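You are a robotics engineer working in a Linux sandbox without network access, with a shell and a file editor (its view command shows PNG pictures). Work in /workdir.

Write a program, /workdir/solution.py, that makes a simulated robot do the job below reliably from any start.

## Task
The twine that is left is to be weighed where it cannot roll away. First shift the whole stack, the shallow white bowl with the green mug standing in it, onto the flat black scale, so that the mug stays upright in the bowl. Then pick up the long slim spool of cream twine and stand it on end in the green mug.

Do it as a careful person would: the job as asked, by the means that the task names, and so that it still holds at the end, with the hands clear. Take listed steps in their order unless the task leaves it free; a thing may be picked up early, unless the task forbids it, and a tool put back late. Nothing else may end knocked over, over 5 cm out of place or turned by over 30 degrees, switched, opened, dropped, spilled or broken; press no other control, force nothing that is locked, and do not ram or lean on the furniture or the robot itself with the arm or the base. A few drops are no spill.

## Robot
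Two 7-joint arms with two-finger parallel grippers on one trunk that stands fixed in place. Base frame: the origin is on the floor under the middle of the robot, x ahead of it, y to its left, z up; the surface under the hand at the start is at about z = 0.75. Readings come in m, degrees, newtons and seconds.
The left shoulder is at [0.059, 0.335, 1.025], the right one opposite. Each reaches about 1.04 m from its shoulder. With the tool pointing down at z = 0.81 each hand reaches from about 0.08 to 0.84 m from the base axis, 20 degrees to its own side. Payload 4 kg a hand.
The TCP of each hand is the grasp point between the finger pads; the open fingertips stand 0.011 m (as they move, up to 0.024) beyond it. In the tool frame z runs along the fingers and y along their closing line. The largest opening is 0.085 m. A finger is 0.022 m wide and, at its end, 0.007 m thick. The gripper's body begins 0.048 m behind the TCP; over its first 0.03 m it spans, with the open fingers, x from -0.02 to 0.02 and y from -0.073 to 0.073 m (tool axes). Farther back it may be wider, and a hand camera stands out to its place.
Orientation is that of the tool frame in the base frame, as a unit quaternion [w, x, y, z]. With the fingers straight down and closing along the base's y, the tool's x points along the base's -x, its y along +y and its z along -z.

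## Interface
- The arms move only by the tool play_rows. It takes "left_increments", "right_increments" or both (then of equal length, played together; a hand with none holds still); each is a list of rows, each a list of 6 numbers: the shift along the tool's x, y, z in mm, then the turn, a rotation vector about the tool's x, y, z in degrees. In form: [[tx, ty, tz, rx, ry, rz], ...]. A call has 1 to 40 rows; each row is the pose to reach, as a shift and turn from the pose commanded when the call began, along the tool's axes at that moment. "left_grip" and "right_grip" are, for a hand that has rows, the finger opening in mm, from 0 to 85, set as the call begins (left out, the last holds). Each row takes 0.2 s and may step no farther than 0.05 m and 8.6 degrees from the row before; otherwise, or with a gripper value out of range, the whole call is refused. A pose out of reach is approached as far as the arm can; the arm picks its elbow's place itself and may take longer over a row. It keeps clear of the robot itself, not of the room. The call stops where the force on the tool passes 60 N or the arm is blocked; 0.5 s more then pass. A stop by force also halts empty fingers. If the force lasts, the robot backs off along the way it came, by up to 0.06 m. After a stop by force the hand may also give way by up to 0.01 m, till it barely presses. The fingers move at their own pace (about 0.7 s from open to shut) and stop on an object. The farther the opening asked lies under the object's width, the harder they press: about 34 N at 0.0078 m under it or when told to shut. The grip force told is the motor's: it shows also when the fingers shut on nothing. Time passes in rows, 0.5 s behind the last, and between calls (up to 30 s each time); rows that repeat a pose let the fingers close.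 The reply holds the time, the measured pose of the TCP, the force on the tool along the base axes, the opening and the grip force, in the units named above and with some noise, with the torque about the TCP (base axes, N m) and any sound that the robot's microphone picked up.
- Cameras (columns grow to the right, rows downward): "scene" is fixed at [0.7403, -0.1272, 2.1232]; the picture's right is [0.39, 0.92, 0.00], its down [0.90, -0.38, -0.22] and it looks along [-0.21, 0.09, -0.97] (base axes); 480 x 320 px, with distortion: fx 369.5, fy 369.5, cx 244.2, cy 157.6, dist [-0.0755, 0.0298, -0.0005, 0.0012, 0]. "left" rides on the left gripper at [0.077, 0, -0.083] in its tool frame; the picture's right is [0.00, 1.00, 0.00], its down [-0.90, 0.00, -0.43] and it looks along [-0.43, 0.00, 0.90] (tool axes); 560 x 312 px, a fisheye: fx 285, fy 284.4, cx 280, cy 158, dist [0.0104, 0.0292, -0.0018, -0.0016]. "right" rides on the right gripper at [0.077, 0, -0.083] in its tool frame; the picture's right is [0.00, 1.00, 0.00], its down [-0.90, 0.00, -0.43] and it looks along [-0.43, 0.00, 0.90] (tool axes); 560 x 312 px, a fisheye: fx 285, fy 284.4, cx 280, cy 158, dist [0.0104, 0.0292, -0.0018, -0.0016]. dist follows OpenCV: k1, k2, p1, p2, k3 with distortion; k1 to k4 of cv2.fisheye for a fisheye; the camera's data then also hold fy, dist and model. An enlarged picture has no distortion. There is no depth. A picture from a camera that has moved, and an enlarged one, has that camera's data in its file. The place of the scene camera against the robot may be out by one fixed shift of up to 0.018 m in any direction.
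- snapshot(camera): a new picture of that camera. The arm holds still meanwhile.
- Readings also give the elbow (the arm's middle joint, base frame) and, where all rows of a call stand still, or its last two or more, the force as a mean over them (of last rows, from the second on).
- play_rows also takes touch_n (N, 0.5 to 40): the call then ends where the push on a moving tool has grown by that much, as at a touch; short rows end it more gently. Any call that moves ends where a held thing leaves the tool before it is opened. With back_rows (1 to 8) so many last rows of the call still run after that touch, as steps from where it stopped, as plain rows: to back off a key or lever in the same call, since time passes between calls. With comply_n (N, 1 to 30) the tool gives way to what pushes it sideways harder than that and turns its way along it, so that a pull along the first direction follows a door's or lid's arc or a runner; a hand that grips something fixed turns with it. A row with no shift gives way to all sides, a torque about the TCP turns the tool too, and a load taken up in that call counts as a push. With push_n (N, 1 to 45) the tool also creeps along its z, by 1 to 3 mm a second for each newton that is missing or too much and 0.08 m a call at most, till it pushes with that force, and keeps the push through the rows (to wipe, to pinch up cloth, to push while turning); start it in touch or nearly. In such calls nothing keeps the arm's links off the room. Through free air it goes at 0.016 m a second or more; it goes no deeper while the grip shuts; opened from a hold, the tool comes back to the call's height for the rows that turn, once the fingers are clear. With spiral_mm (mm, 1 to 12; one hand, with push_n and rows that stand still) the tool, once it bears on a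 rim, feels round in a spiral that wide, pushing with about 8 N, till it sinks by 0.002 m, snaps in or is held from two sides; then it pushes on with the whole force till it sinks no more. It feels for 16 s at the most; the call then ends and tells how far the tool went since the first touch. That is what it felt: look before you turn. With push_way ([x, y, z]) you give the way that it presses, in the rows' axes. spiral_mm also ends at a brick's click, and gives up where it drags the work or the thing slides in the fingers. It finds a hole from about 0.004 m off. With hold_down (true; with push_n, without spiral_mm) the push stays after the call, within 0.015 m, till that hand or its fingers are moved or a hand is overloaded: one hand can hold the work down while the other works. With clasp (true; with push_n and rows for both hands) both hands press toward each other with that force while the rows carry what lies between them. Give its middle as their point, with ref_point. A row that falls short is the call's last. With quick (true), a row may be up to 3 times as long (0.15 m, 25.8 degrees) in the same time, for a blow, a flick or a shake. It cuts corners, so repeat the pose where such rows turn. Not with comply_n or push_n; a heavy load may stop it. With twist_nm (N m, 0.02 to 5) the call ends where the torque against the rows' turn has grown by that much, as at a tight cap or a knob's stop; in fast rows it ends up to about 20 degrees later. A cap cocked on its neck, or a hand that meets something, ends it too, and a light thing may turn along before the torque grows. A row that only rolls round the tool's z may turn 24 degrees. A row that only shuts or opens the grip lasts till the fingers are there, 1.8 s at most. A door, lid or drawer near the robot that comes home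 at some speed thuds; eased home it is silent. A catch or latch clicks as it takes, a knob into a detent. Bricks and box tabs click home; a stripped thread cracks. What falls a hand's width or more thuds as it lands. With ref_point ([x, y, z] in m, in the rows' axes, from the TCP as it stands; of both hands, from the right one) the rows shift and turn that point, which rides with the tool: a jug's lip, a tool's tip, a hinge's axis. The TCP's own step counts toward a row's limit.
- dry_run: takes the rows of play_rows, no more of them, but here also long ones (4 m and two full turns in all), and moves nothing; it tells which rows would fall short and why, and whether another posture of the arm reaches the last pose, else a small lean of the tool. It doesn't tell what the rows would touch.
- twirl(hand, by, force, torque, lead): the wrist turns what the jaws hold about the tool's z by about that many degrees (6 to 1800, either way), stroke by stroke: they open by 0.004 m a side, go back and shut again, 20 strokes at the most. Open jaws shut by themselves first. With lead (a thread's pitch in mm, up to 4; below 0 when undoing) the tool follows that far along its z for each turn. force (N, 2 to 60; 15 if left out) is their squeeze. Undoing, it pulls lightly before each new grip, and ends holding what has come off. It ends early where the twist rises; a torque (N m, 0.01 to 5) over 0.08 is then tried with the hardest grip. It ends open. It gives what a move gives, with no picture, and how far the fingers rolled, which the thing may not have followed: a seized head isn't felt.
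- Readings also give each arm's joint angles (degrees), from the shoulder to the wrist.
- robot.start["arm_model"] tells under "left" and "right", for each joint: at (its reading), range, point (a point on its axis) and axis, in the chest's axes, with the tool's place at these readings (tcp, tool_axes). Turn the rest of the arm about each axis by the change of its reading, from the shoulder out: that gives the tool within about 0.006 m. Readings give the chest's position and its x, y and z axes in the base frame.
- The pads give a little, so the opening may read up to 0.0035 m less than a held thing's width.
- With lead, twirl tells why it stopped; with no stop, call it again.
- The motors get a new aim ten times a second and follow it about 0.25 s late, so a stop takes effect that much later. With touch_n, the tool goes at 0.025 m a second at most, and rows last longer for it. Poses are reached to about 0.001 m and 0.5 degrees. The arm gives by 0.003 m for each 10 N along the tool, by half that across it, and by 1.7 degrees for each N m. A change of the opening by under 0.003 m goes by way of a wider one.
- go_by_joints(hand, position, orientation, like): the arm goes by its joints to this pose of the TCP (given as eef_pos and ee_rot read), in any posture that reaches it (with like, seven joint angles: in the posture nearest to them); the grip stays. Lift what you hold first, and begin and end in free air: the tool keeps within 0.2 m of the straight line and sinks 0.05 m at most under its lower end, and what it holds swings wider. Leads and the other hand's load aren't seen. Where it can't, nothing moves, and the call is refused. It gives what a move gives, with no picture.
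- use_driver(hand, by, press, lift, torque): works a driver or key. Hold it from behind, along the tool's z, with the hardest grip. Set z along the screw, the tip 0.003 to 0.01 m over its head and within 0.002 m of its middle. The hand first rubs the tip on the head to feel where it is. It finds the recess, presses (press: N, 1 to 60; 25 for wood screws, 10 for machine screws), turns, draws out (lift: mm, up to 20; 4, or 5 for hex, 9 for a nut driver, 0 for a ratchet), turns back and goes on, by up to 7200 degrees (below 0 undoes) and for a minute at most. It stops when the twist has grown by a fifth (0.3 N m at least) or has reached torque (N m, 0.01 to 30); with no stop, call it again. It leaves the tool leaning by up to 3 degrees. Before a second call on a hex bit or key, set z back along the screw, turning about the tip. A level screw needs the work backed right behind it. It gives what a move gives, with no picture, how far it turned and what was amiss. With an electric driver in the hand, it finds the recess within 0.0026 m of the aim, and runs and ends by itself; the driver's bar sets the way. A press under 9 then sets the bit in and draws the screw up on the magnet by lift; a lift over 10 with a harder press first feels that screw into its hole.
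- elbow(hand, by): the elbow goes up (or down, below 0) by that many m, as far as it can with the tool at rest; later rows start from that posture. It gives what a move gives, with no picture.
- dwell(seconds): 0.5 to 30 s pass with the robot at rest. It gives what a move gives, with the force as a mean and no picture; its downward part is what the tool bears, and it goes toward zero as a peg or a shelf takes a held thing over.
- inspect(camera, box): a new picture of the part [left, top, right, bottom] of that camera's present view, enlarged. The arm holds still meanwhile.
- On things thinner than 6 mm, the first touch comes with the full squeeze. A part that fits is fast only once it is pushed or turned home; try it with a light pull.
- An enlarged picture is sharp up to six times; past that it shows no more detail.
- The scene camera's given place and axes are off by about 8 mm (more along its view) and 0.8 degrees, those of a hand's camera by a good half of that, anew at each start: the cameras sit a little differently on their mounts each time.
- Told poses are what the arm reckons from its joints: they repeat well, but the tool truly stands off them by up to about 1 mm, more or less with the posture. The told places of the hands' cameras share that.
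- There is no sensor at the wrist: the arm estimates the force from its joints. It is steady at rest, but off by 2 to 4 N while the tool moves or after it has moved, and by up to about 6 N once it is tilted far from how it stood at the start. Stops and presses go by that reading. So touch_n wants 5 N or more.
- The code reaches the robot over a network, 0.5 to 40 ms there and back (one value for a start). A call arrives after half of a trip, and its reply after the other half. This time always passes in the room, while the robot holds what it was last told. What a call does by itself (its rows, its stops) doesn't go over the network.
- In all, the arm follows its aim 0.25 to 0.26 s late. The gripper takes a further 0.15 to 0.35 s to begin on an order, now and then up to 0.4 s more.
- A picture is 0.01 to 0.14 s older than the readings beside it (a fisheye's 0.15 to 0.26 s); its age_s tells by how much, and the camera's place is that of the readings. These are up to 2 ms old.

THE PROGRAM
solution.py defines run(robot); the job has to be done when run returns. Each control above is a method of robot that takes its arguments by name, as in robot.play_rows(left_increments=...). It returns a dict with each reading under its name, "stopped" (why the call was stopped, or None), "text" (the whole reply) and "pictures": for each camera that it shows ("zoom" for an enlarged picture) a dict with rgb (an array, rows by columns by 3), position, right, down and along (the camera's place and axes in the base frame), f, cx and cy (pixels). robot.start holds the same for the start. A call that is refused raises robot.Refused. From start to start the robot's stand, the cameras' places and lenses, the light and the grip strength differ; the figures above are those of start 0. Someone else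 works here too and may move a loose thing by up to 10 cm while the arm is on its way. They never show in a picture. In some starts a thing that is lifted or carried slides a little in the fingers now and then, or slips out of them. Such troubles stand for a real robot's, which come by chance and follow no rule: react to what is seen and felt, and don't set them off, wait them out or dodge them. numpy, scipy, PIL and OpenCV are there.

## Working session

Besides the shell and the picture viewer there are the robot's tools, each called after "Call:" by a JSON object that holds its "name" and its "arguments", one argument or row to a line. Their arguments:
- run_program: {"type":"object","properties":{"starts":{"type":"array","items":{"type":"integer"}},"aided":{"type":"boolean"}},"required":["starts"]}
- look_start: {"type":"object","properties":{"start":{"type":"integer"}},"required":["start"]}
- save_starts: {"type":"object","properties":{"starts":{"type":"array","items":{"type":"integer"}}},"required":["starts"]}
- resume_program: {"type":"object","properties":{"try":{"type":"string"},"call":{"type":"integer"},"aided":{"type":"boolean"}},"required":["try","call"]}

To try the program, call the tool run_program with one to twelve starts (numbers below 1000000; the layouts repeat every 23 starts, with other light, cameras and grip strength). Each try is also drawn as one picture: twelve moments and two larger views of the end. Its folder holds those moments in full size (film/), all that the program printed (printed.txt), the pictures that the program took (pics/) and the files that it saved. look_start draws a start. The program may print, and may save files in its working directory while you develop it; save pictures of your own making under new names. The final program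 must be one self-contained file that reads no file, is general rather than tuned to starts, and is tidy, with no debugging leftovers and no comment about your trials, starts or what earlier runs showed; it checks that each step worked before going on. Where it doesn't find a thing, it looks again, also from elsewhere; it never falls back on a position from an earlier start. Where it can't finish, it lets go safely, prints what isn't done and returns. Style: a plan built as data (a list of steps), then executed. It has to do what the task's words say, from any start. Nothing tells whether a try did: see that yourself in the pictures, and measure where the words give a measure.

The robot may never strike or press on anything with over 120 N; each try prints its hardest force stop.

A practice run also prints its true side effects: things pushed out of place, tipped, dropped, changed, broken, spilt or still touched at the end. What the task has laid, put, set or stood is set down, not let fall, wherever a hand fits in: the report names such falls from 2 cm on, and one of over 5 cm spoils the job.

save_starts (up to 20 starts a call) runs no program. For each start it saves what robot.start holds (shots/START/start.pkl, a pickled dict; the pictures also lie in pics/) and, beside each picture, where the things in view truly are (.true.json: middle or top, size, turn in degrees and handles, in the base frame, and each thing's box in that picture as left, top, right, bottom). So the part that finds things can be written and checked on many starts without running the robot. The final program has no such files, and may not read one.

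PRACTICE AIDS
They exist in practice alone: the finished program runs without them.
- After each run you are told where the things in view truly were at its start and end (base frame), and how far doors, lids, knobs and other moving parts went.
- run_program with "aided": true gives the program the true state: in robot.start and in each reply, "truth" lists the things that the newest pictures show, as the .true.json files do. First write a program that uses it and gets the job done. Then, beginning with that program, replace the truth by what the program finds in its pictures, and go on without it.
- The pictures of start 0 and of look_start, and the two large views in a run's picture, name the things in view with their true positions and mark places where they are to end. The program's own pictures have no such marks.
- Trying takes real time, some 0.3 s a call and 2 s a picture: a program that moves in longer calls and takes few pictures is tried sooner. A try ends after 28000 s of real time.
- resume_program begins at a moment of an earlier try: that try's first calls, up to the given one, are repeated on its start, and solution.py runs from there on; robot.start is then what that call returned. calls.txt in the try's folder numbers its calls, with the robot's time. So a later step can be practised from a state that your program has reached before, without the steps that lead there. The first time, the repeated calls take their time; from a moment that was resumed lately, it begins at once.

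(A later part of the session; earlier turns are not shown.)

```bash
cd /workdir; cat > dev/mont.py <<'E'
import cv2,numpy as np
for k in range(4):
    ims=[]
    for s in range(6*k,6*k+6):
        if s>22: im=np.zeros((320,480,3),np.uint8)
        else: im=cv2.imread(f'shots/{s}/pics/000_scene.png')
        im=cv2.resize(im,None,fx=1.5,fy=1.5,interpolation=cv2.INTER_CUBIC)
        cv2.putText(im,str(s),(5,25),0,1,(0,255,255),2)
        ims.append(im)
    cv2.imwrite(f'dev/m{k}.png',np.vstack([np.hstack(ims[i:i+2]) for i in (0,2,4)]))
E
python3 dev/mont.py
```

```text
(no output)
```

View /workdir/dev/m0.png

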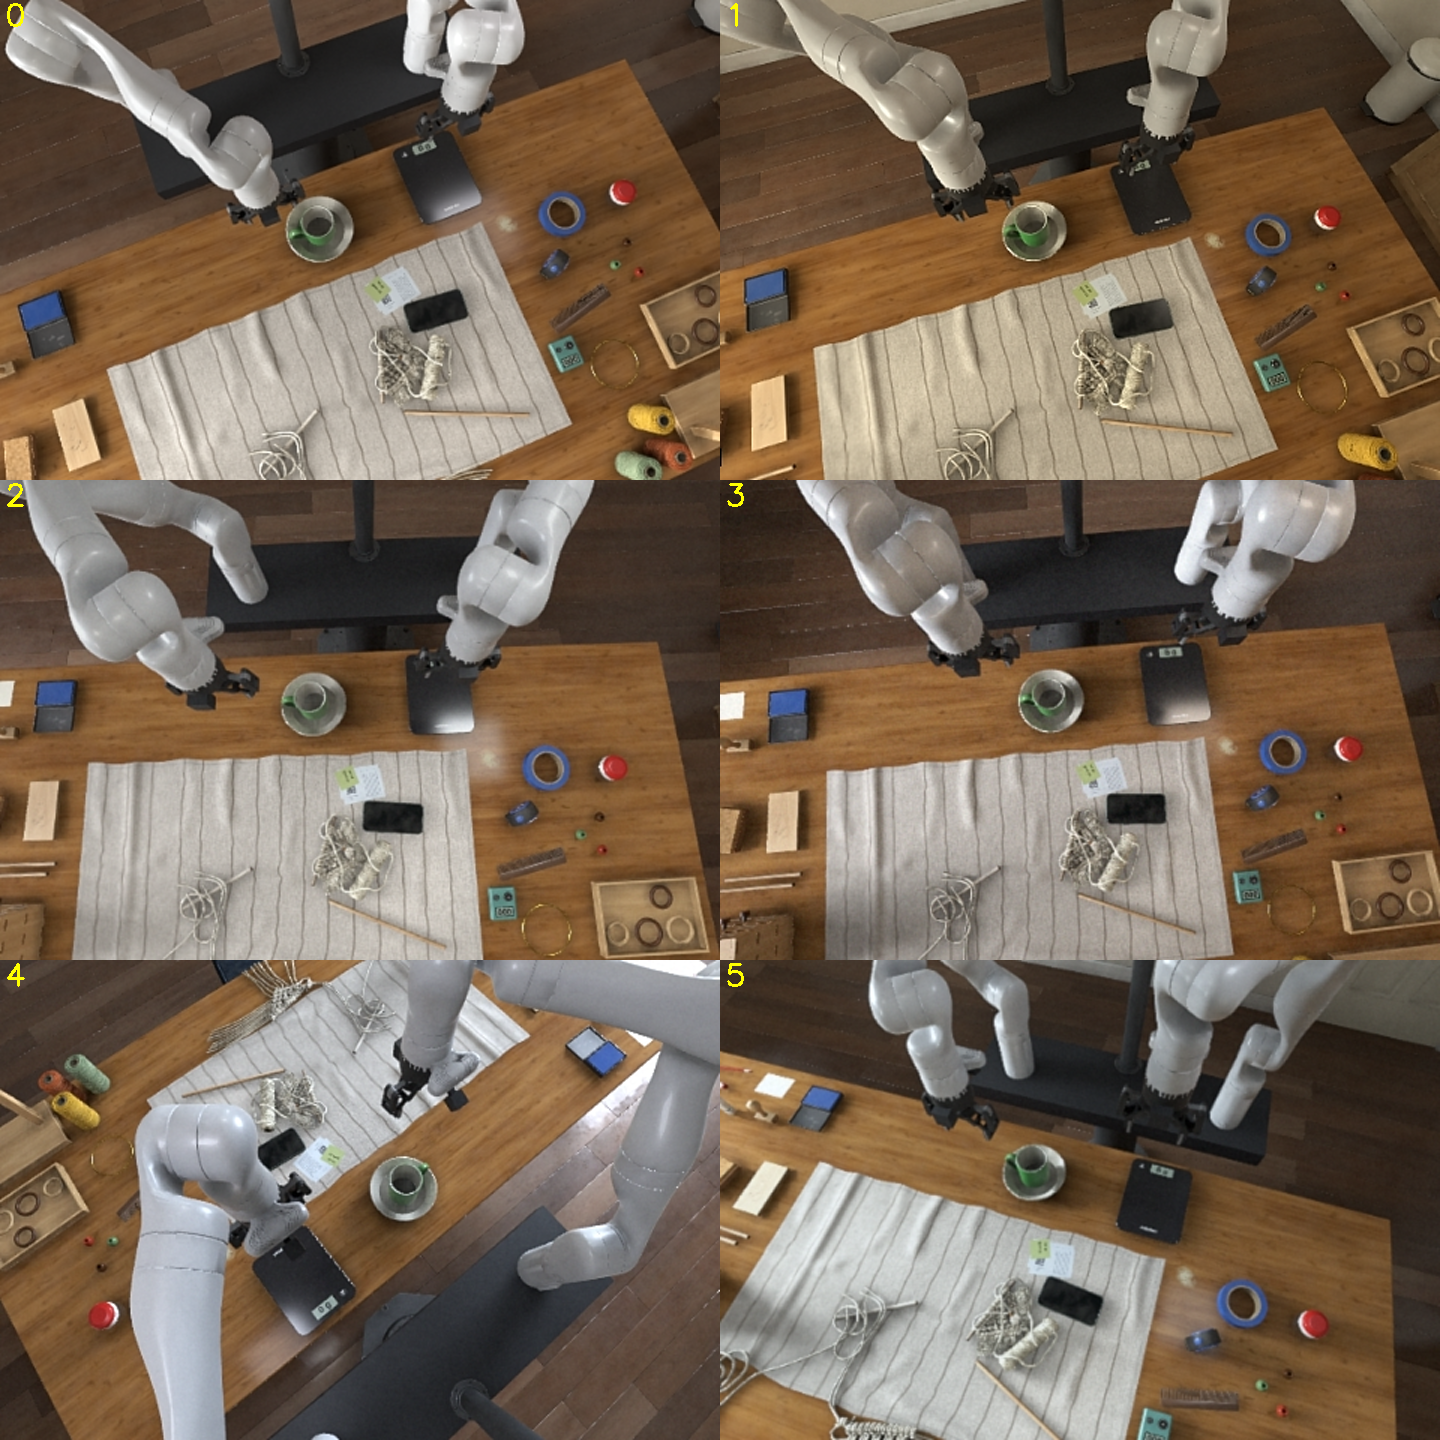

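```bash
cd /workdir; cat > dev/mont.py <<'E'
import cv2,numpy as np
ims=[]
for s in range(6,24):
    if s>22: im=np.zeros((320,480,3),np.uint8)
    else: im=cv2.imread(f'shots/{s}/pics/000_scene.png')
    cv2.putText(im,str(s),(5,25),0,1,(0,255,255),2)
    ims.append(im)
cv2.imwrite(f'dev/m1.png',np.vstack([np.hstack(ims[i:i+3]) for i in range(0,18,3)]))
E
python3 dev/mont.py
cat > solution.py <<'E'
import numpy as np, pickle
from scipy.spatial.transform import Rotation as R, Slerp

def quat2R(q): return R.from_quat([q[1],q[2],q[3],q[0]]).as_matrix()
def down(yaw, tilt=0):
    return R.from_euler('z',yaw,degrees=True).as_matrix() @ R.from_euler('y',180+tilt,degrees=True).as_matrix()

def run(robot):
    st=robot.start
    pose={h:(np.array(st[h+'_eef_pos']),quat2R(st[h+'_ee_rot'])) for h in('left','right')}
    def move(h,p,Rm,**kw):
        p0,R0=pose[h]
        d=R0.T@(np.array(p)-p0)*1000; rv=R.from_matrix(R0.T@Rm).as_rotvec(degrees=True)
        n=int(max(2,np.ceil(np.linalg.norm(d)/30),np.ceil(np.linalg.norm(rv)/6)))
        rows=[list(np.r_[d,rv]*(i+1)/n) for i in range(n)]
        r=robot.play_rows(**{h+'_increments':rows},**kw)
        pose[h]=(np.array(p),Rm)
        print(r['text'], list(r['pictures']))
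        return r
    def snap(c):
        r=robot.snapshot(camera=c); print(r['text']); return r
    move('right',[0.42,-0.4,1.1],down(0))
    move('left',[0.46,-0.1,0.95],down(0))
    snap('left')
    move('left',[0.60,-0.1,0.92],down(0,35))
    snap('left')
    move('left',[0.46,0.23,0.92],down(0))
    snap('left')
    move('left',[0.80,0.05,0.90],down(0))
    snap('left')
    r=robot.inspect(camera='left',box=[180,60,380,220]); print(r['text'], {k:v for k,v in r['pictures']['zoom'].items() if k!='rgb'}, r['pictures']['zoom']['rgb'].shape)
    r=robot.inspect(camera='scene',box=[175,120,255,190]);print(r['text'], {k:v for k,v in r['pictures']['zoom'].items() if k!='rgb'}, r['pictures']['zoom']['rgb'].shape)
    move('left',[0.5,0.3,1.05],down(0))
    r=robot.inspect(camera='scene',box=[235,205,325,285])
E
```

```text
(no output)
```

View /workdir/dev/m1.png

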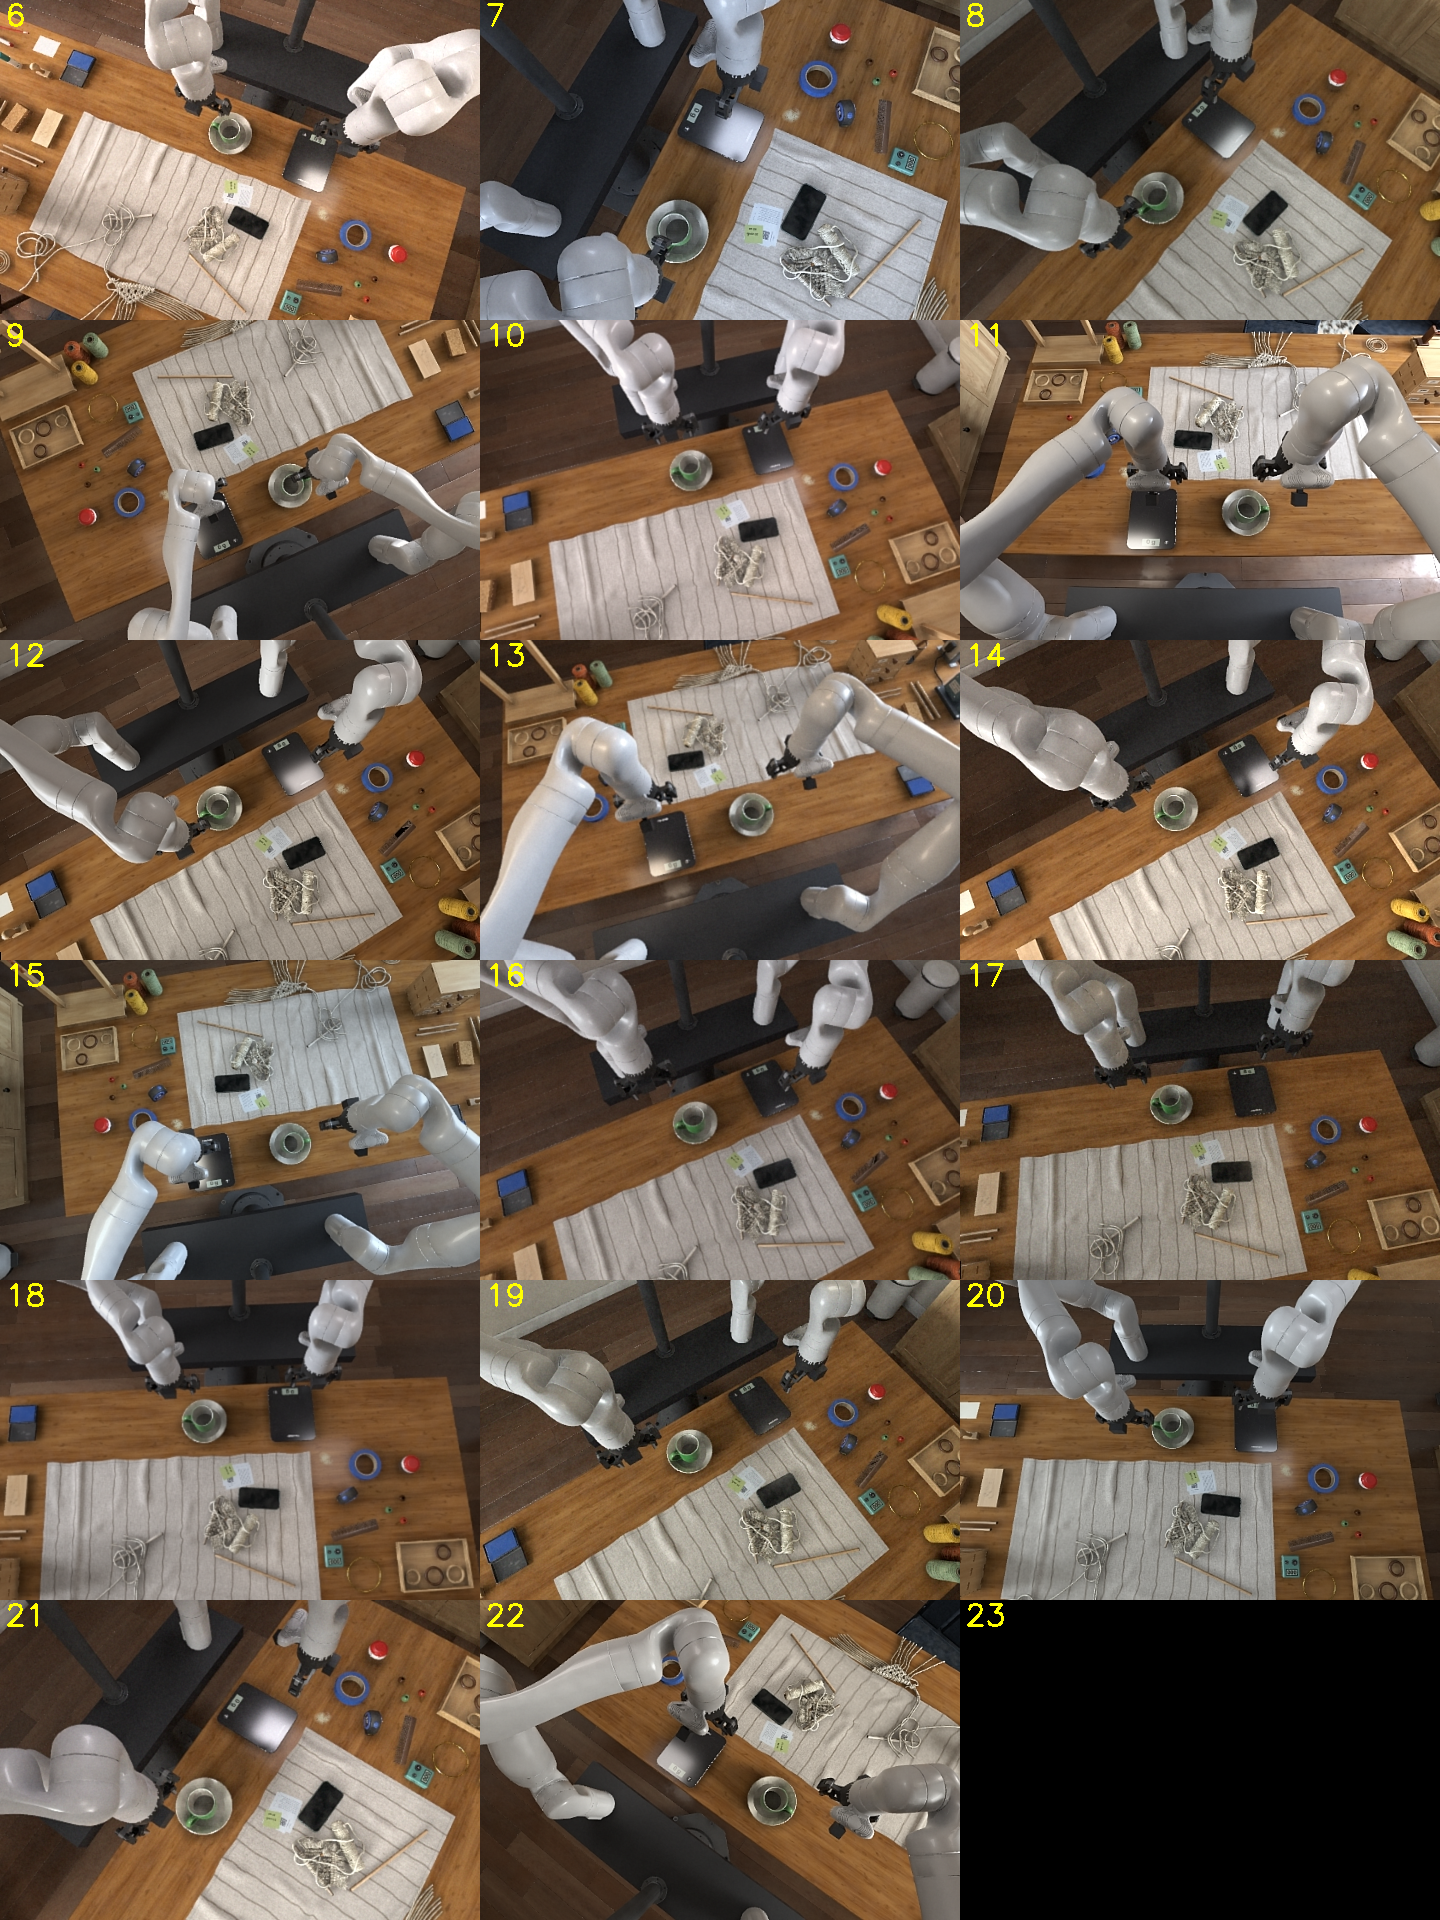

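Call:
{"name": "run_program", "arguments": {
  "starts": [0],
  "aided": true
}}

```text
start 0: the program ran to its end; ended at 18 s after 13 calls; force stops 0; side effects: none; picture: runs/003_start0/film.png
truly, at the start (base frame, m): bead dish middle [0.42, -0.1, 0.767], turned -90.0 degrees; cord scale pan top [0.418, 0.23, 0.768], turned -90.0 degrees; twine spool middle [0.836, 0.03, 0.77], turned 56.0 degrees; mug top [0.42, -0.1, 0.762], turned -90.0 degrees; mug middle [0.42, -0.118, 0.802], turned -90.0 degrees; cord scale middle [0.4, 0.23, 0.759], turned -90.0 degrees; cord scale tare button middle [0.314, 0.175, 0.769], slid to -0.0 (shut 0.0, open 0.002); green note middle [0.611, -0.021, 0.752], its own corners [[0.626, 0.011, 0.752], [0.579, -0.007, 0.752], [0.597, -0.054, 0.752], [0.644, -0.036, 0.752]], 100% lying open; knot guide leaflet middle [0.622, 0.01, 0.751], its own corners [[0.654, 0.066, 0.751], [0.58, 0.059, 0.752], [0.591, -0.045, 0.751], [0.664, -0.038, 0.751]], 100% lying open; lesson leaflet middle [0.634, 0.018, 0.752], its own corners [[0.662, 0.075, 0.752], [0.589, 0.064, 0.752], [0.606, -0.04, 0.752], [0.679, -0.028, 0.752]], 100% lying open
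truly, at the end (base frame, m): bead dish middle [0.42, -0.1, 0.767], turned -90.0 degrees; cord scale pan top [0.418, 0.23, 0.768], turned -90.0 degrees; twine spool middle [0.836, 0.03, 0.77], turned 56.0 degrees; mug top [0.42, -0.1, 0.762], turned -90.0 degrees; cord scale middle [0.4, 0.23, 0.759], turned -90.0 degrees; cord scale tare button middle [0.314, 0.175, 0.769], slid to -0.0 (shut 0.0, open 0.002); masking tape middle [0.61, 0.49, 0.762], turned -90.0 degrees; tape measure middle [0.72, 0.41, 0.783], turned -60.0 degrees; mug middle [0.42, -0.118, 0.802], turned -90.0 degrees
truly, parts that move: cord scale tare button slides from 0 (shut) to 2 (open) mm: -0 at the start, -0 to -0 on the way, -0 at the end; phone side button slides from 0 (shut) to 1 (open) mm: -0 at the start, -0 to -0 on the way, -0 at the end
rque: [-0.03, 0.05, -0.09]
right_width: 0.0853
right_finger_force: 0.0
right_joint angles: [-60.2, 16.1, -64.7, 87.0, 14.7, 86.0, 175.3]
right_elbow: [0.108, -0.4309, 1.431]
left joints allow a turn about the tool's z of: [90.0, -360.0]
chest position: [0.0001, 0.0, 1.0249]
chest axes: [[1.0, 0.0001, 0.0], [-0.0001, 1.0, 0.0], [0.0, 0.0, 1.0]] []
taken
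time_s: 14.2
left_eef_pos: [0.7255, 0.0501, 0.9752]
left_ee_rot: [0.151, 0.0, 0.988, -0.001]
left_force: [0.4, -1.4, -0.5]
left_wrist_torque: [0.09, 0.3, 0.03]
left_width: 0.0853
left_finger_force: 0.1
left_joint angles: [11.8, 56.9, -48.3, 42.6, 50.4, 78.5, 136.8]
left_elbow: [0.4037, 0.266, 1.2591]
right_eef_pos: [0.4201, -0.3997, 1.1011]
right_ee_rot: [0.001, 0.0, 1.0, -0.002]
right_force: [-0.2, -0.2, 0.2]
right_wrist_torque: [-0.03, 0.09, -0.12]
right_width: 0.0853
right_finger_force: 0.1
right_joint angles: [-60.2, 16.1, -64.7, 87.1, 14.7, 85.9, 175.3]
right_elbow: [0.1071, -0.431, 1.4308]
left joints allow a turn about the tool's z of: [40.0, -330.0]
chest position: [0.0001, 0.0, 1.0249]
chest axes: [[1.0, 0.0, 0.0], [0.0, 1.0, 0.0], [0.0, 0.0, 1.0]] []
taken
2.58 times; it has an f, cx and cy of its own {'position': array([0.627 , 0.0498, 1.0312]), 'right': array([ 4.0e-04,  1.0e+00, -2.4e-03]), 'down': array([0.7323, 0.0014, 0.681 ]), 'along': array([ 0.681 , -0.0021, -0.7323]), 'f': 736.5, 'cx': 279.8, 'cy': 332.4, 'age_s': 0.235} (560, 560, 3)
4.55 times; it has an f, cx and cy of its own {'position': array([ 0.7403, -0.1272,  2.1232]), 'right': array([0.3877, 0.9218, 0.    ]), 'down': array([ 0.8984, -0.3778, -0.2241]), 'along': array([-0.2065,  0.0869, -0.9746]), 'f': 1683.0, 'cx': 373.6, 'cy': 171.9, 'age_s': 0.033} (320, 480, 3)
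time_s: 17.7
left_eef_pos: [0.394, 0.3006, 1.0254]
left_ee_rot: [0.155, 0.0, 0.988, -0.002]
left_force: [0.9, -1.1, -2.1]
left_wrist_torque: [0.18, 0.22, 0.04]
left_width: 0.0853
left_finger_force: 0.1
left_joint angles: [-88.5, 18.9, -112.1, 118.1, 29.5, 55.2, 143.7]
left_elbow: [0.049, 0.461, 1.4251]
right_eef_pos: [0.4202, -0.3999, 1.101]
right_ee_rot: [0.0, 0.001, 1.0, -0.001]
right_force: [-0.6, 0.1, -0.1]
right_wrist_torque: [-0.02, 0.02, -0.04]
right_width: 0.0853
right_finger_force: 0.1
right_joint angles: [-60.1, 16.2, -64.6, 87.0, 14.7, 86.0, 175.3]
right_elbow: [0.108, -0.4309, 1.4311]
left joints allow a turn about the tool's z of: [80.0, -350.0]
chest position: [0.0001, 0.0, 1.0249]
chest axes: [[1.0, 0.0001, 0.0], [-0.0001, 1.0, 0.0], [0.0, 0.0, 1.0]] []
```

```bash
cd /workdir/runs/003_start0; ls -R . | head -60; cat calls.txt; grep -v -E "chest|right_" printed.txt | cut -c1-250 | head -120
```

```text
.:
calls.txt
film
film.png
pics
printed.txt
solution.py

./film:
00_0s.png
01_0s.png
02_5s.png
03_5s.png
04_5s.png
05_11s.png
06_11s.png
07_18s.png
08_18s.png
09_18s.png
10_18s.png
11_18s.png

./pics:
000_left.json
000_left.png
000_right.json
000_right.png
000_scene.json
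000_scene.png
004_left.json
004_left.png
006_left.json
006_left.png
009_left.json
009_left.png
011_left.json
011_left.png
012_zoom.json
012_zoom.png
013_zoom.json
013_zoom.png
016_zoom.json
016_zoom.png
1 2.1 s play_rows
2 5.2 s play_rows
3 5.2 s snapshot
4 7.3 s play_rows
5 7.3 s snapshot
6 11.0 s play_rows
7 11.1 s snapshot
8 14.2 s play_rows
9 14.2 s snapshot
10 14.2 s inspect
11 14.2 s inspect
12 17.7 s play_rows
13 17.7 s inspect
time_s: 2.1
left_eef_pos: [0.4149, 0.1989, 1.1313]
left_ee_rot: [0.0, 0.0, 1.0, 0.0]
left_force: [0.3, -0.7, 0.3]
left_wrist_torque: [-0.02, 0.06, -0.08]
left_width: 0.0853
left_finger_force: 0.0
left_joint angles: [-8.5, 11.5, -36.3, 80.3, 6.8, 90.4, 152.8]
left_elbow: [0.1379, 0.3479, 1.438]
right joints allow a turn about the tool's z of: [360.0, -40.0]
time_s: 5.2
left_eef_pos: [0.4598, -0.1002, 0.9498]
left_ee_rot: [0.0, 0.0, 1.0, 0.001]
left_force: [0.1, -0.4, 0.2]
left_wrist_torque: [-0.03, 0.1, -0.03]
left_width: 0.0853
left_finger_force: 0.0
left_joint angles: [32.5, 46.2, -32.9, 61.1, 23.6, 78.8, 118.5]
left_elbow: [0.3181, 0.1732, 1.3178]
left joints allow a turn about the tool's z of: [70.0, -330.0]
taken
time_s: 7.3
left_eef_pos: [0.5295, -0.0999, 0.9338]
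left_ee_rot: [-0.15, 0.0, 0.989, -0.003]
left_force: [0.1, -0.9, -0.2]
left_wrist_torque: [0.13, 0.0, -0.11]
left_width: 0.0853
left_finger_force: 0.1
left_joint angles: [36.8, 73.9, -45.5, 2.3, 32.7, 117.4, 137.1]
left_elbow: [0.387, 0.0938, 1.1461]
left hand out of reach, approached as far as the arm can: row 4 (row 4: joint 4, 6 at its end (1 is at the shoulder); short by 0.024 m and 6.0 degrees)
left joints allow a turn about the tool's z of: [40.0, -310.0]
taken
time_s: 11.0
left_eef_pos: [0.3954, 0.2303, 0.89]
left_ee_rot: [0.154, -0.001, 0.988, -0.002]
left_force: [0.9, 0.6, -1.8]
left_wrist_torque: [-0.12, 0.21, -0.21]
left_width: 0.0853
left_finger_force: 0.0
left_joint angles: [-25.3, 19.5, -57.9, 132.2, 52.7, 31.6, 106.7]
left_elbow: [0.178, 0.3952, 1.423]
left joints allow a turn about the tool's z of: [90.0, -360.0]
taken
time_s: 14.2
left_eef_pos: [0.7255, 0.0501, 0.9752]
left_ee_rot: [0.151, 0.0, 0.988, -0.001]
left_force: [0.4, -1.4, -0.5]
left_wrist_torque: [0.09, 0.3, 0.03]
left_width: 0.0853
left_finger_force: 0.1
left_joint angles: [11.8, 56.9, -48.3, 42.6, 50.4, 78.5, 136.8]
left_elbow: [0.4037, 0.266, 1.2591]
left joints allow a turn about the tool's z of: [40.0, -330.0]
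taken
2.58 times; it has an f, cx and cy of its own {'position': array([0.627 , 0.0498, 1.0312]), 'right': array([ 4.0e-04,  1.0e+00, -2.4e-03]), 'down': array([0.7323, 0.0014, 0.681 ]), 'along': array([ 0.681 , -0.0021, -0.7323]), 'f': 736.5, 'cx': 279.8,
4.55 times; it has an f, cx and cy of its own {'position': array([ 0.7403, -0.1272,  2.1232]), 'right': array([0.3877, 0.9218, 0.    ]), 'down': array([ 0.8984, -0.3778, -0.2241]), 'along': array([-0.2065,  0.0869, -0.9746]), 'f': 1683.0, 'cx': 373.6
time_s: 17.7
left_eef_pos: [0.394, 0.3006, 1.0254]
left_ee_rot: [0.155, 0.0, 0.988, -0.002]
left_force: [0.9, -1.1, -2.1]
left_wrist_torque: [0.18, 0.22, 0.04]
left_width: 0.0853
left_finger_force: 0.1
left_joint angles: [-88.5, 18.9, -112.1, 118.1, 29.5, 55.2, 143.7]
left_elbow: [0.049, 0.461, 1.4251]
left joints allow a turn about the tool's z of: [80.0, -350.0]
```

```bash
cd /workdir; cat > dev/grid.py <<'E'
import sys,cv2,numpy as np
# usage: grid.py out cols scale files...
out,cols,sc=sys.argv[1],int(sys.argv[2]),float(sys.argv[3])
ims=[]
for f in sys.argv[4:]:
    im=cv2.imread(f); im=cv2.resize(im,None,fx=sc,fy=sc,interpolation=cv2.INTER_CUBIC if sc>=1 else cv2.INTER_AREA)
    cv2.putText(im,'/'.join(f.split('/')[-3:]).replace('/pics','').replace('.png',''),(4,14),0,0.45,(0,255,255),1); ims.append(im)
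H=max(i.shape[0] for i in ims);W=max(i.shape[1] for i in ims)
rows=(len(ims)+cols-1)//cols
G=np.zeros((rows*H,cols*W,3),np.uint8)
for k,i in enumerate(ims): G[k//cols*H:k//cols*H+i.shape[0],k%cols*W:k%cols*W+i.shape[1]]=i
cv2.imwrite(out,G)
E
P=runs/003_start0/pics; python3 dev/grid.py dev/g.png 2 1.5 $P/004_left.png $P/006_left.png $P/009_left.png $P/011_left.png  $P/013_zoom.png $P/016_zoom.png;  python3 dev/grid.py dev/g2.png 1 1.5 $P/012_zoom.png
```

```text
(no output)
```

View /workdir/dev/g.png

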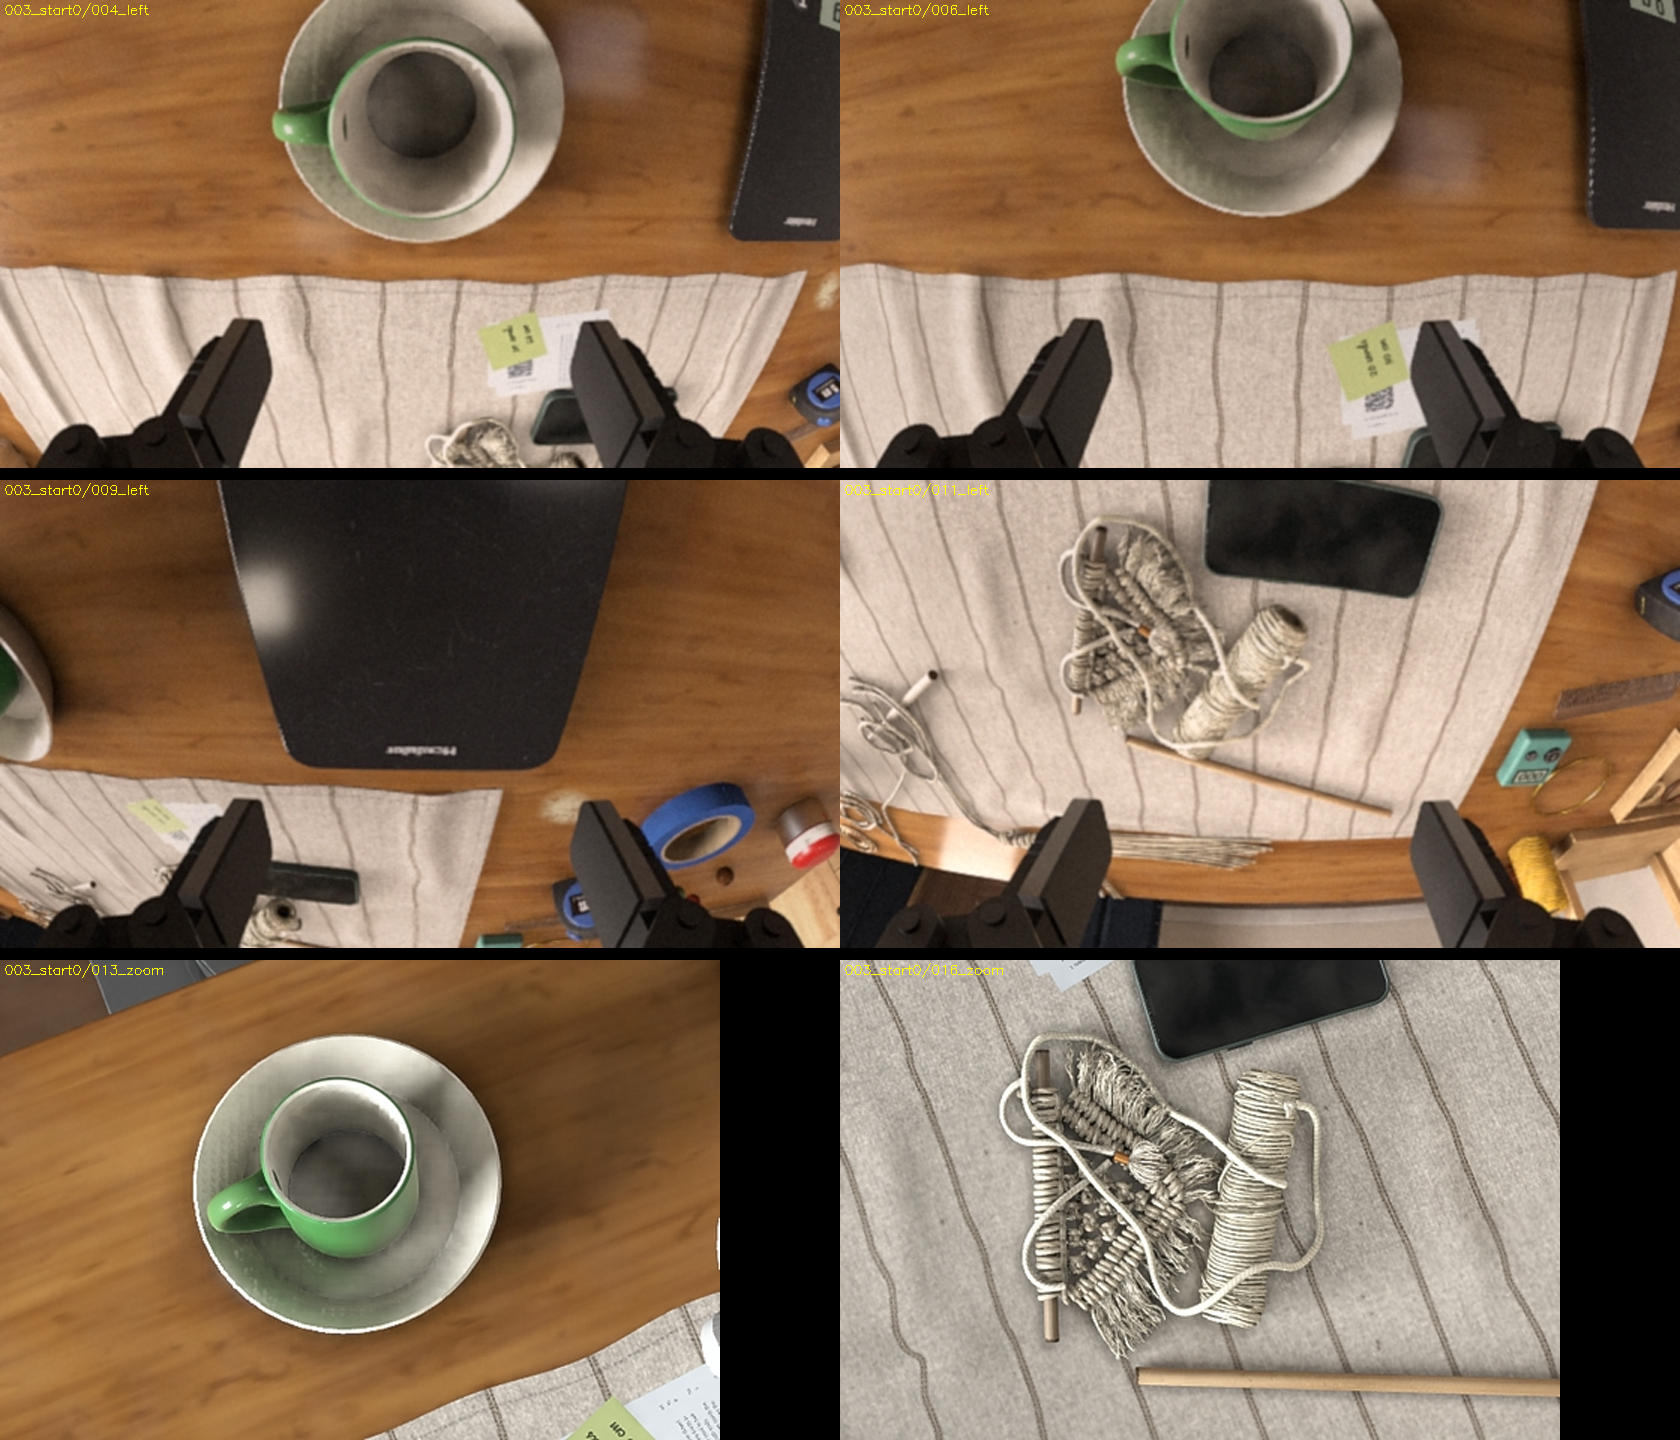

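View /workdir/dev/g2.png

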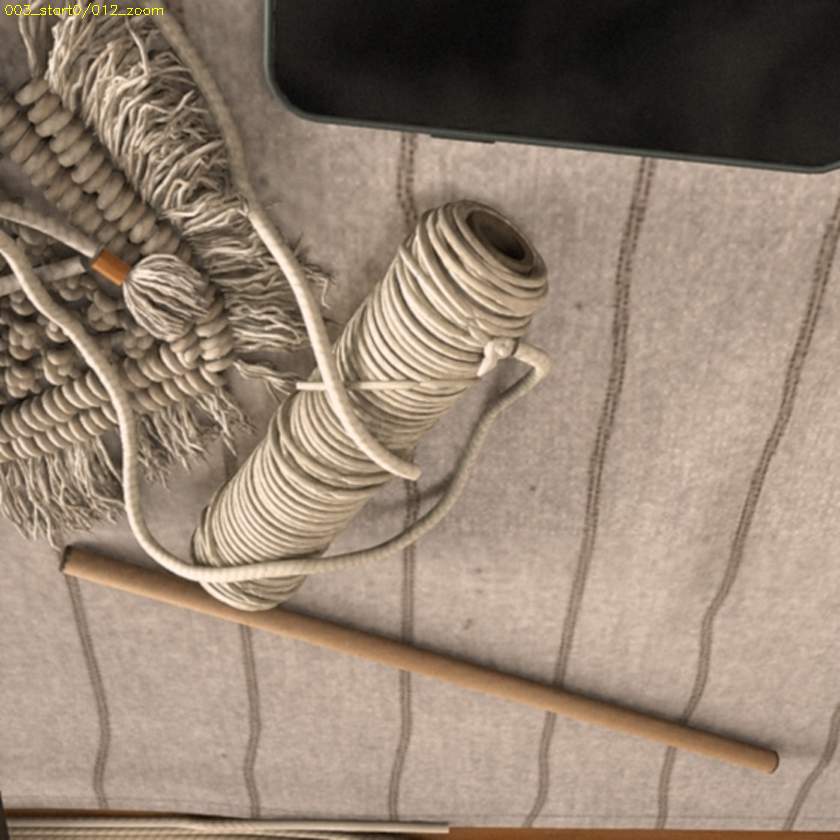

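```bash
cd /workdir; cat > dev/explib.py <<'E'
import numpy as np, pickle
from scipy.spatial.transform import Rotation as R
K=np.array([0,0,1.])
def quat2R(q): return R.from_quat([q[1],q[2],q[3],q[0]]).as_matrix()
def down(yaw, tilt=0):
    return R.from_euler('z',yaw,degrees=True).as_matrix() @ R.from_euler('y',180+tilt,degrees=True).as_matrix()
def unit(a): return np.array([np.cos(np.radians(a)),np.sin(np.radians(a)),0])
def frame(z,y):
    return np.column_stack([np.cross(y,z),y,z])
def look(pos,target,yaw):
    pass
class X:
    def __init__(s,robot):
        s.r=robot; s.last=robot.start; s.truth={}
        s.upd(robot.start)
    def upd(s,r):
        if 'left_eef_pos' in r: s.last=r
        for t in r.get('truth',[]) or []:
            s.truth[(t['name'],'top' in t)]=t
    def pose(s,h): return np.array(s.last[h+'_eef_pos']),quat2R(s.last[h+'_ee_rot'])
    def show(s,h,tag=''):
        r=s.last
        print(tag,h,'t',r['time_s'],r[h+'_eef_pos'],'F',r[h+'_force'],'T',r[h+'_wrist_torque'],'w',r[h+'_width'],r[h+'_finger_force'],'q',r[h+'_joint angles'],'stop',r['stopped'])
        for l in r['text'].split('\n'):
            k=l.split(':')[0]
            if k not in r and 'allow a turn' not in l: print('     >>',l)
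    def move(s,h,p=None,Rm=None,v=30,w=6,grip=None,rv=None,tag='',**kw):
        p0,R0=s.pose(h)
        if p is None:p=p0
        if Rm is None:Rm=R0
        d=R0.T@(np.array(p)-p0)*1000
        if rv is None: rv=R.from_matrix(R0.T@Rm).as_rotvec(degrees=True)
        n=int(min(40,max(2,np.ceil(1.5*np.linalg.norm(d)/v),np.ceil(1.5*np.linalg.norm(rv)/w))))
        u=(np.arange(n)+1)/n; u=u*u*(3-2*u)
        rows=[list(np.r_[d,rv]*a) for a in u]
        if grip is not None: kw[h+'_grip']=grip
        r=s.r.play_rows(**{h+'_increments':rows},**kw); s.upd(r); s.show(h,tag)
        return r
    def grip(s,h,g,n=5):
        r=s.r.play_rows(**{h+'_increments':[[0]*6]*n,h+'_grip':g}); s.upd(r); s.show(h,'grip'); return r
    def snap(s,c):
        r=s.r.snapshot(camera=c); s.upd(r); return r
    def zoom(s,c,box):
        r=s.r.inspect(camera=c,box=box); s.upd(r); return r
    def tr(s,*names):
        for k,t in s.truth.items():
            if k[0] in names and not k[1]: print('    truth',{a:b for a,b in t.items() if a in('name','centre','yaw','tilt','foot_top_z')})
E
cat > dev/e1.py <<'E'
def run(robot):
    x=X(robot)
    b=np.array(x.truth[('bead dish',False)]['centre']); pan=np.array(x.truth[('cord scale pan',True)]['top'])
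    # right hand looks from the side
    x.move('right',[0.60,b[1]-0.16,0.86],down(110,-35))
    x.snap('right')
    u=unit(90); t=np.radians(33)
    z=-u*np.sin(t)-K*np.cos(t); y=u*np.cos(t)-K*np.sin(t)
    Rg=frame(z,y); g=np.array([b[0],b[1],0.783])+u*0.081-z*0.002
    x.move('left',g-z*0.08,Rg,grip=24)
    x.snap('left')
    x.move('left',g,Rg,v=8,touch_n=6)
    x.snap('left'); x.snap('right')
    x.grip('left',0)
    x.snap('left'); x.snap('right'); x.tr('bead dish','mug')
    x.move('left',g+K*0.028,Rg,v=5)
    x.upd(robot.dwell(seconds=1)); x.show('left')
    x.snap('left'); x.snap('right'); x.tr('bead dish','mug')
    d=np.array([pan[0]-b[0],pan[1]-b[1],0])
    x.move('left',g+K*0.028+d,Rg,v=20)
    x.snap('left'); x.snap('right'); x.tr('bead dish','mug')
    x.move('left',g+K*0.014+d,Rg,v=2,touch_n=5)
    x.snap('left'); x.tr('bead dish','mug')
    x.grip('left',24)
    x.move('left',x.pose('left')[0]-z*0.08,Rg,v=10)
    x.snap('left'); x.tr('bead dish','mug')
E
cat dev/explib.py dev/e1.py > solution.py
```

```text
(no output)
```

Call:
{"name": "run_program", "arguments": {
  "starts": [0],
  "aided": true
}}

```text
start 0: the program ran to its end; ended at 32 s after 22 calls; force stops 0; side effects: none; picture: runs/004_start0/film.png
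truly, at the start (base frame, m): bead dish middle [0.42, -0.1, 0.767], turned -90.0 degrees; cord scale pan top [0.418, 0.23, 0.768], turned -90.0 degrees; twine spool middle [0.836, 0.03, 0.77], turned 56.0 degrees; mug top [0.42, -0.1, 0.762], turned -90.0 degrees; mug middle [0.42, -0.118, 0.802], turned -90.0 degrees; cord scale middle [0.4, 0.23, 0.759], turned -90.0 degrees; cord scale tare button middle [0.314, 0.175, 0.769], slid to -0.0 (shut 0.0, open 0.002); green note middle [0.611, -0.021, 0.752], its own corners [[0.626, 0.011, 0.752], [0.579, -0.007, 0.752], [0.597, -0.054, 0.752], [0.644, -0.036, 0.752]], 100% lying open; knot guide leaflet middle [0.622, 0.01, 0.751], its own corners [[0.654, 0.066, 0.751], [0.58, 0.059, 0.752], [0.591, -0.045, 0.751], [0.664, -0.038, 0.751]], 100% lying open; lesson leaflet middle [0.634, 0.018, 0.752], its own corners [[0.662, 0.075, 0.752], [0.589, 0.064, 0.752], [0.606, -0.04, 0.752], [0.679, -0.028, 0.752]], 100% lying open
truly, at the end (base frame, m): bead dish middle [0.418, 0.229, 0.785], turned -90.0 degrees; cord scale pan top [0.418, 0.23, 0.768], turned -90.0 degrees; twine spool middle [0.836, 0.03, 0.77], turned 56.0 degrees; mug top [0.418, 0.229, 0.78], turned -90.0 degrees; mug middle [0.418, 0.211, 0.82], turned -90.0 degrees; cord scale middle [0.4, 0.23, 0.759], turned -90.0 degrees; cord scale tare button middle [0.314, 0.175, 0.769], slid to -0.0 (shut 0.0, open 0.002); masking tape middle [0.61, 0.49, 0.762], turned -90.0 degrees; green note middle [0.611, -0.021, 0.752], its own corners [[0.626, 0.011, 0.752], [0.579, -0.007, 0.752], [0.597, -0.054, 0.752], [0.644, -0.036, 0.752]], 100% lying open; knot guide leaflet middle [0.622, 0.01, 0.751], its own corners [[0.654, 0.066, 0.751], [0.58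, 0.059, 0.752], [0.591, -0.045, 0.751], [0.664, -0.038, 0.751]], 100% lying open; tape measure middle [0.72, 0.41, 0.783], turned -60.0 degrees; hanger cord middle [0.75, -0.071, 0.764]; lesson leaflet middle [0.634, 0.018, 0.752], its own corners [[0.662, 0.075, 0.752], [0.589, 0.064, 0.752], [0.606, -0.04, 0.752], [0.679, -0.028, 0.752]], 100% lying open; striped table runner middle [0.845, -0.21, 0.751], its own corners [[0.549, 0.29, 0.752], [0.549, -0.711, 0.751], [1.068, -0.709, 0.751], [1.088, 0.288, 0.751]], 100% lying open; hanger cord middle [0.809, -0.086, 0.766]; dial middle [0.62, 0.65, 0.798], turned to 0.0 degrees (shut 0.0, open 355.0)
truly, parts that move: cord scale tare button slides from 0 (shut) to 2 (open) mm: -0 at the start, -0 to -0 on the way, -0 at the end; dial turns from 0 (shut) to 355 (open) degrees: 0 at the start, 0 to 0 on the way, 0 at the end
1.4, 0.3] T [-0.37, 0.08, -0.11] w 0.0241 0.2 q [-0.9, 51.2, -40.8, 114.6, 5.5, 7.4, 151.2] stop None
grip left t 14.8 [0.4203, -0.0177, 0.7843] F [0.0, 2.3, 0.2] T [-0.28, -0.09, -0.19] w 0.0061 33.7 q [-0.8, 51.2, -40.7, 114.6, 5.5, 7.3, 151.3] stop None
    truth {'name': 'bead dish', 'centre': [0.42, -0.101, 0.767], 'yaw': -90.0, 'tilt': 0, 'foot_top_z': [0.75, 0.783]}
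    truth {'name': 'mug', 'centre': [0.42, -0.118, 0.802], 'yaw': -90.0, 'tilt': 0, 'foot_top_z': [0.755, 0.85]}
 left t 17.2 [0.4205, -0.0179, 0.8131] F [0.4, 0.8, -7.1] T [-0.07, -0.01, -0.33] w 0.0061 33.8 q [-2.4, 47.8, -43.1, 114.0, 5.0, 11.5, 149.9] stop None
 left t 18.7 [0.4203, -0.018, 0.8129] F [0.2, 0.7, -6.9] T [0.0, -0.01, -0.32] w 0.0061 33.4 q [-2.4, 47.8, -43.1, 114.0, 5.0, 11.4, 149.9] stop None
    truth {'name': 'bead dish', 'centre': [0.42, -0.101, 0.794], 'yaw': -90.0, 'tilt': 1, 'foot_top_z': [0.776, 0.813]}
    truth {'name': 'mug', 'centre': [0.42, -0.119, 0.83], 'yaw': -90.0, 'tilt': 1, 'foot_top_z': [0.781, 0.878]}
 left t 24.4 [0.4181, 0.3122, 0.8118] F [-1.0, -0.7, -5.6] T [0.16, -0.17, -0.18] w 0.0065 33.7 q [-64.0, 63.2, -68.6, 115.9, 35.9, 43.3, 161.1] stop None
    truth {'name': 'bead dish', 'centre': [0.418, 0.229, 0.793], 'yaw': -90.0, 'tilt': 1, 'foot_top_z': [0.774, 0.812]}
    truth {'name': 'mug', 'centre': [0.418, 0.211, 0.829], 'yaw': -90.0, 'tilt': 1, 'foot_top_z': [0.78, 0.878]}
 left t 26.9 [0.418, 0.3121, 0.8024] F [-0.5, -0.4, -3.4] T [0.08, -0.11, -0.02] w 0.0061 33.2 q [-63.9, 64.3, -67.4, 116.4, 37.0, 41.7, 161.5] stop stopped in row 9 (left hand): the force on the tool changed by as much as was asked; the commanded pose now lies on the row's line, as far along as the tool got
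    truth {'name': 'bead dish', 'centre': [0.418, 0.229, 0.785], 'yaw': -90.0, 'tilt': 0, 'foot_top_z': [0.768, 0.801]}
    truth {'name': 'mug', 'centre': [0.418, 0.211, 0.821], 'yaw': -90.0, 'tilt': 0, 'foot_top_z': [0.773, 0.868]}
grip left t 28.8 [0.418, 0.312, 0.8024] F [-0.3, 0.6, -0.3] T [-0.25, -0.01, -0.09] w 0.0241 0.0 q [-63.4, 63.8, -67.2, 116.3, 37.0, 41.8, 161.0] stop None
 left t 31.7 [0.4173, 0.3555, 0.8699] F [-0.5, 0.8, -1.7] T [-0.44, -0.03, -0.13] w 0.0241 0.2 q [-72.2, 64.1, -80.8, 110.6, 35.6, 58.3, 160.8] stop None
    truth {'name': 'bead dish', 'centre': [0.418, 0.229, 0.785], 'yaw': -90.0, 'tilt': 0, 'foot_top_z': [0.768, 0.801]}
    truth {'name': 'mug', 'centre': [0.418, 0.211, 0.82], 'yaw': -90.0, 'tilt': 0, 'foot_top_z': [0.773, 0.868]}
```

```bash
cd /workdir; head -8 runs/004_start0/printed.txt; P=runs/004_start0/pics; ls $P; python3 dev/grid.py dev/g.png 3 1 $(ls $P/*.png | grep -v 000_)
```

```text
 right t 4.4 [0.5292, -0.2284, 0.944] F [-0.5, 0.7, 0.3] T [-0.19, -0.05, -0.09] w 0.0853 0.0 q [-25.9, 96.0, -139.3, 93.3, 84.4, 117.5, 175.4] stop None
 left t 8.3 [0.4199, 0.0259, 0.8519] F [-0.4, 0.4, 0.2] T [-0.2, -0.01, -0.04] w 0.0241 0.0 q [-12.1, 42.9, -48.5, 115.7, 2.6, 18.3, 154.0] stop None
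 left t 12.7 [0.4204, -0.0178, 0.7848] F [0.7, 1.4, 0.3] T [-0.37, 0.08, -0.11] w 0.0241 0.2 q [-0.9, 51.2, -40.8, 114.6, 5.5, 7.4, 151.2] stop None
grip left t 14.8 [0.4203, -0.0177, 0.7843] F [0.0, 2.3, 0.2] T [-0.28, -0.09, -0.19] w 0.0061 33.7 q [-0.8, 51.2, -40.7, 114.6, 5.5, 7.3, 151.3] stop None
    truth {'name': 'bead dish', 'centre': [0.42, -0.101, 0.767], 'yaw': -90.0, 'tilt': 0, 'foot_top_z': [0.75, 0.783]}
    truth {'name': 'mug', 'centre': [0.42, -0.118, 0.802], 'yaw': -90.0, 'tilt': 0, 'foot_top_z': [0.755, 0.85]}
 left t 17.2 [0.4205, -0.0179, 0.8131] F [0.4, 0.8, -7.1] T [-0.07, -0.01, -0.33] w 0.0061 33.8 q [-2.4, 47.8, -43.1, 114.0, 5.0, 11.5, 149.9] stop None
 left t 18.7 [0.4203, -0.018, 0.8129] F [0.2, 0.7, -6.9] T [0.0, -0.01, -0.32] w 0.0061 33.4 q [-2.4, 47.8, -43.1, 114.0, 5.0, 11.4, 149.9] stop None
000_left.json
000_left.png
000_right.json
000_right.png
000_scene.json
000_scene.png
002_right.json
002_right.png
005_left.json
005_left.png
007_left.json
007_left.png
008_right.json
008_right.png
011_left.json
011_left.png
012_right.json
012_right.png
015_left.json
015_left.png
016_right.json
016_right.png
019_left.json
019_left.png
020_right.json
020_right.png
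022_left.json
022_left.png
026_left.json
026_left.png
```

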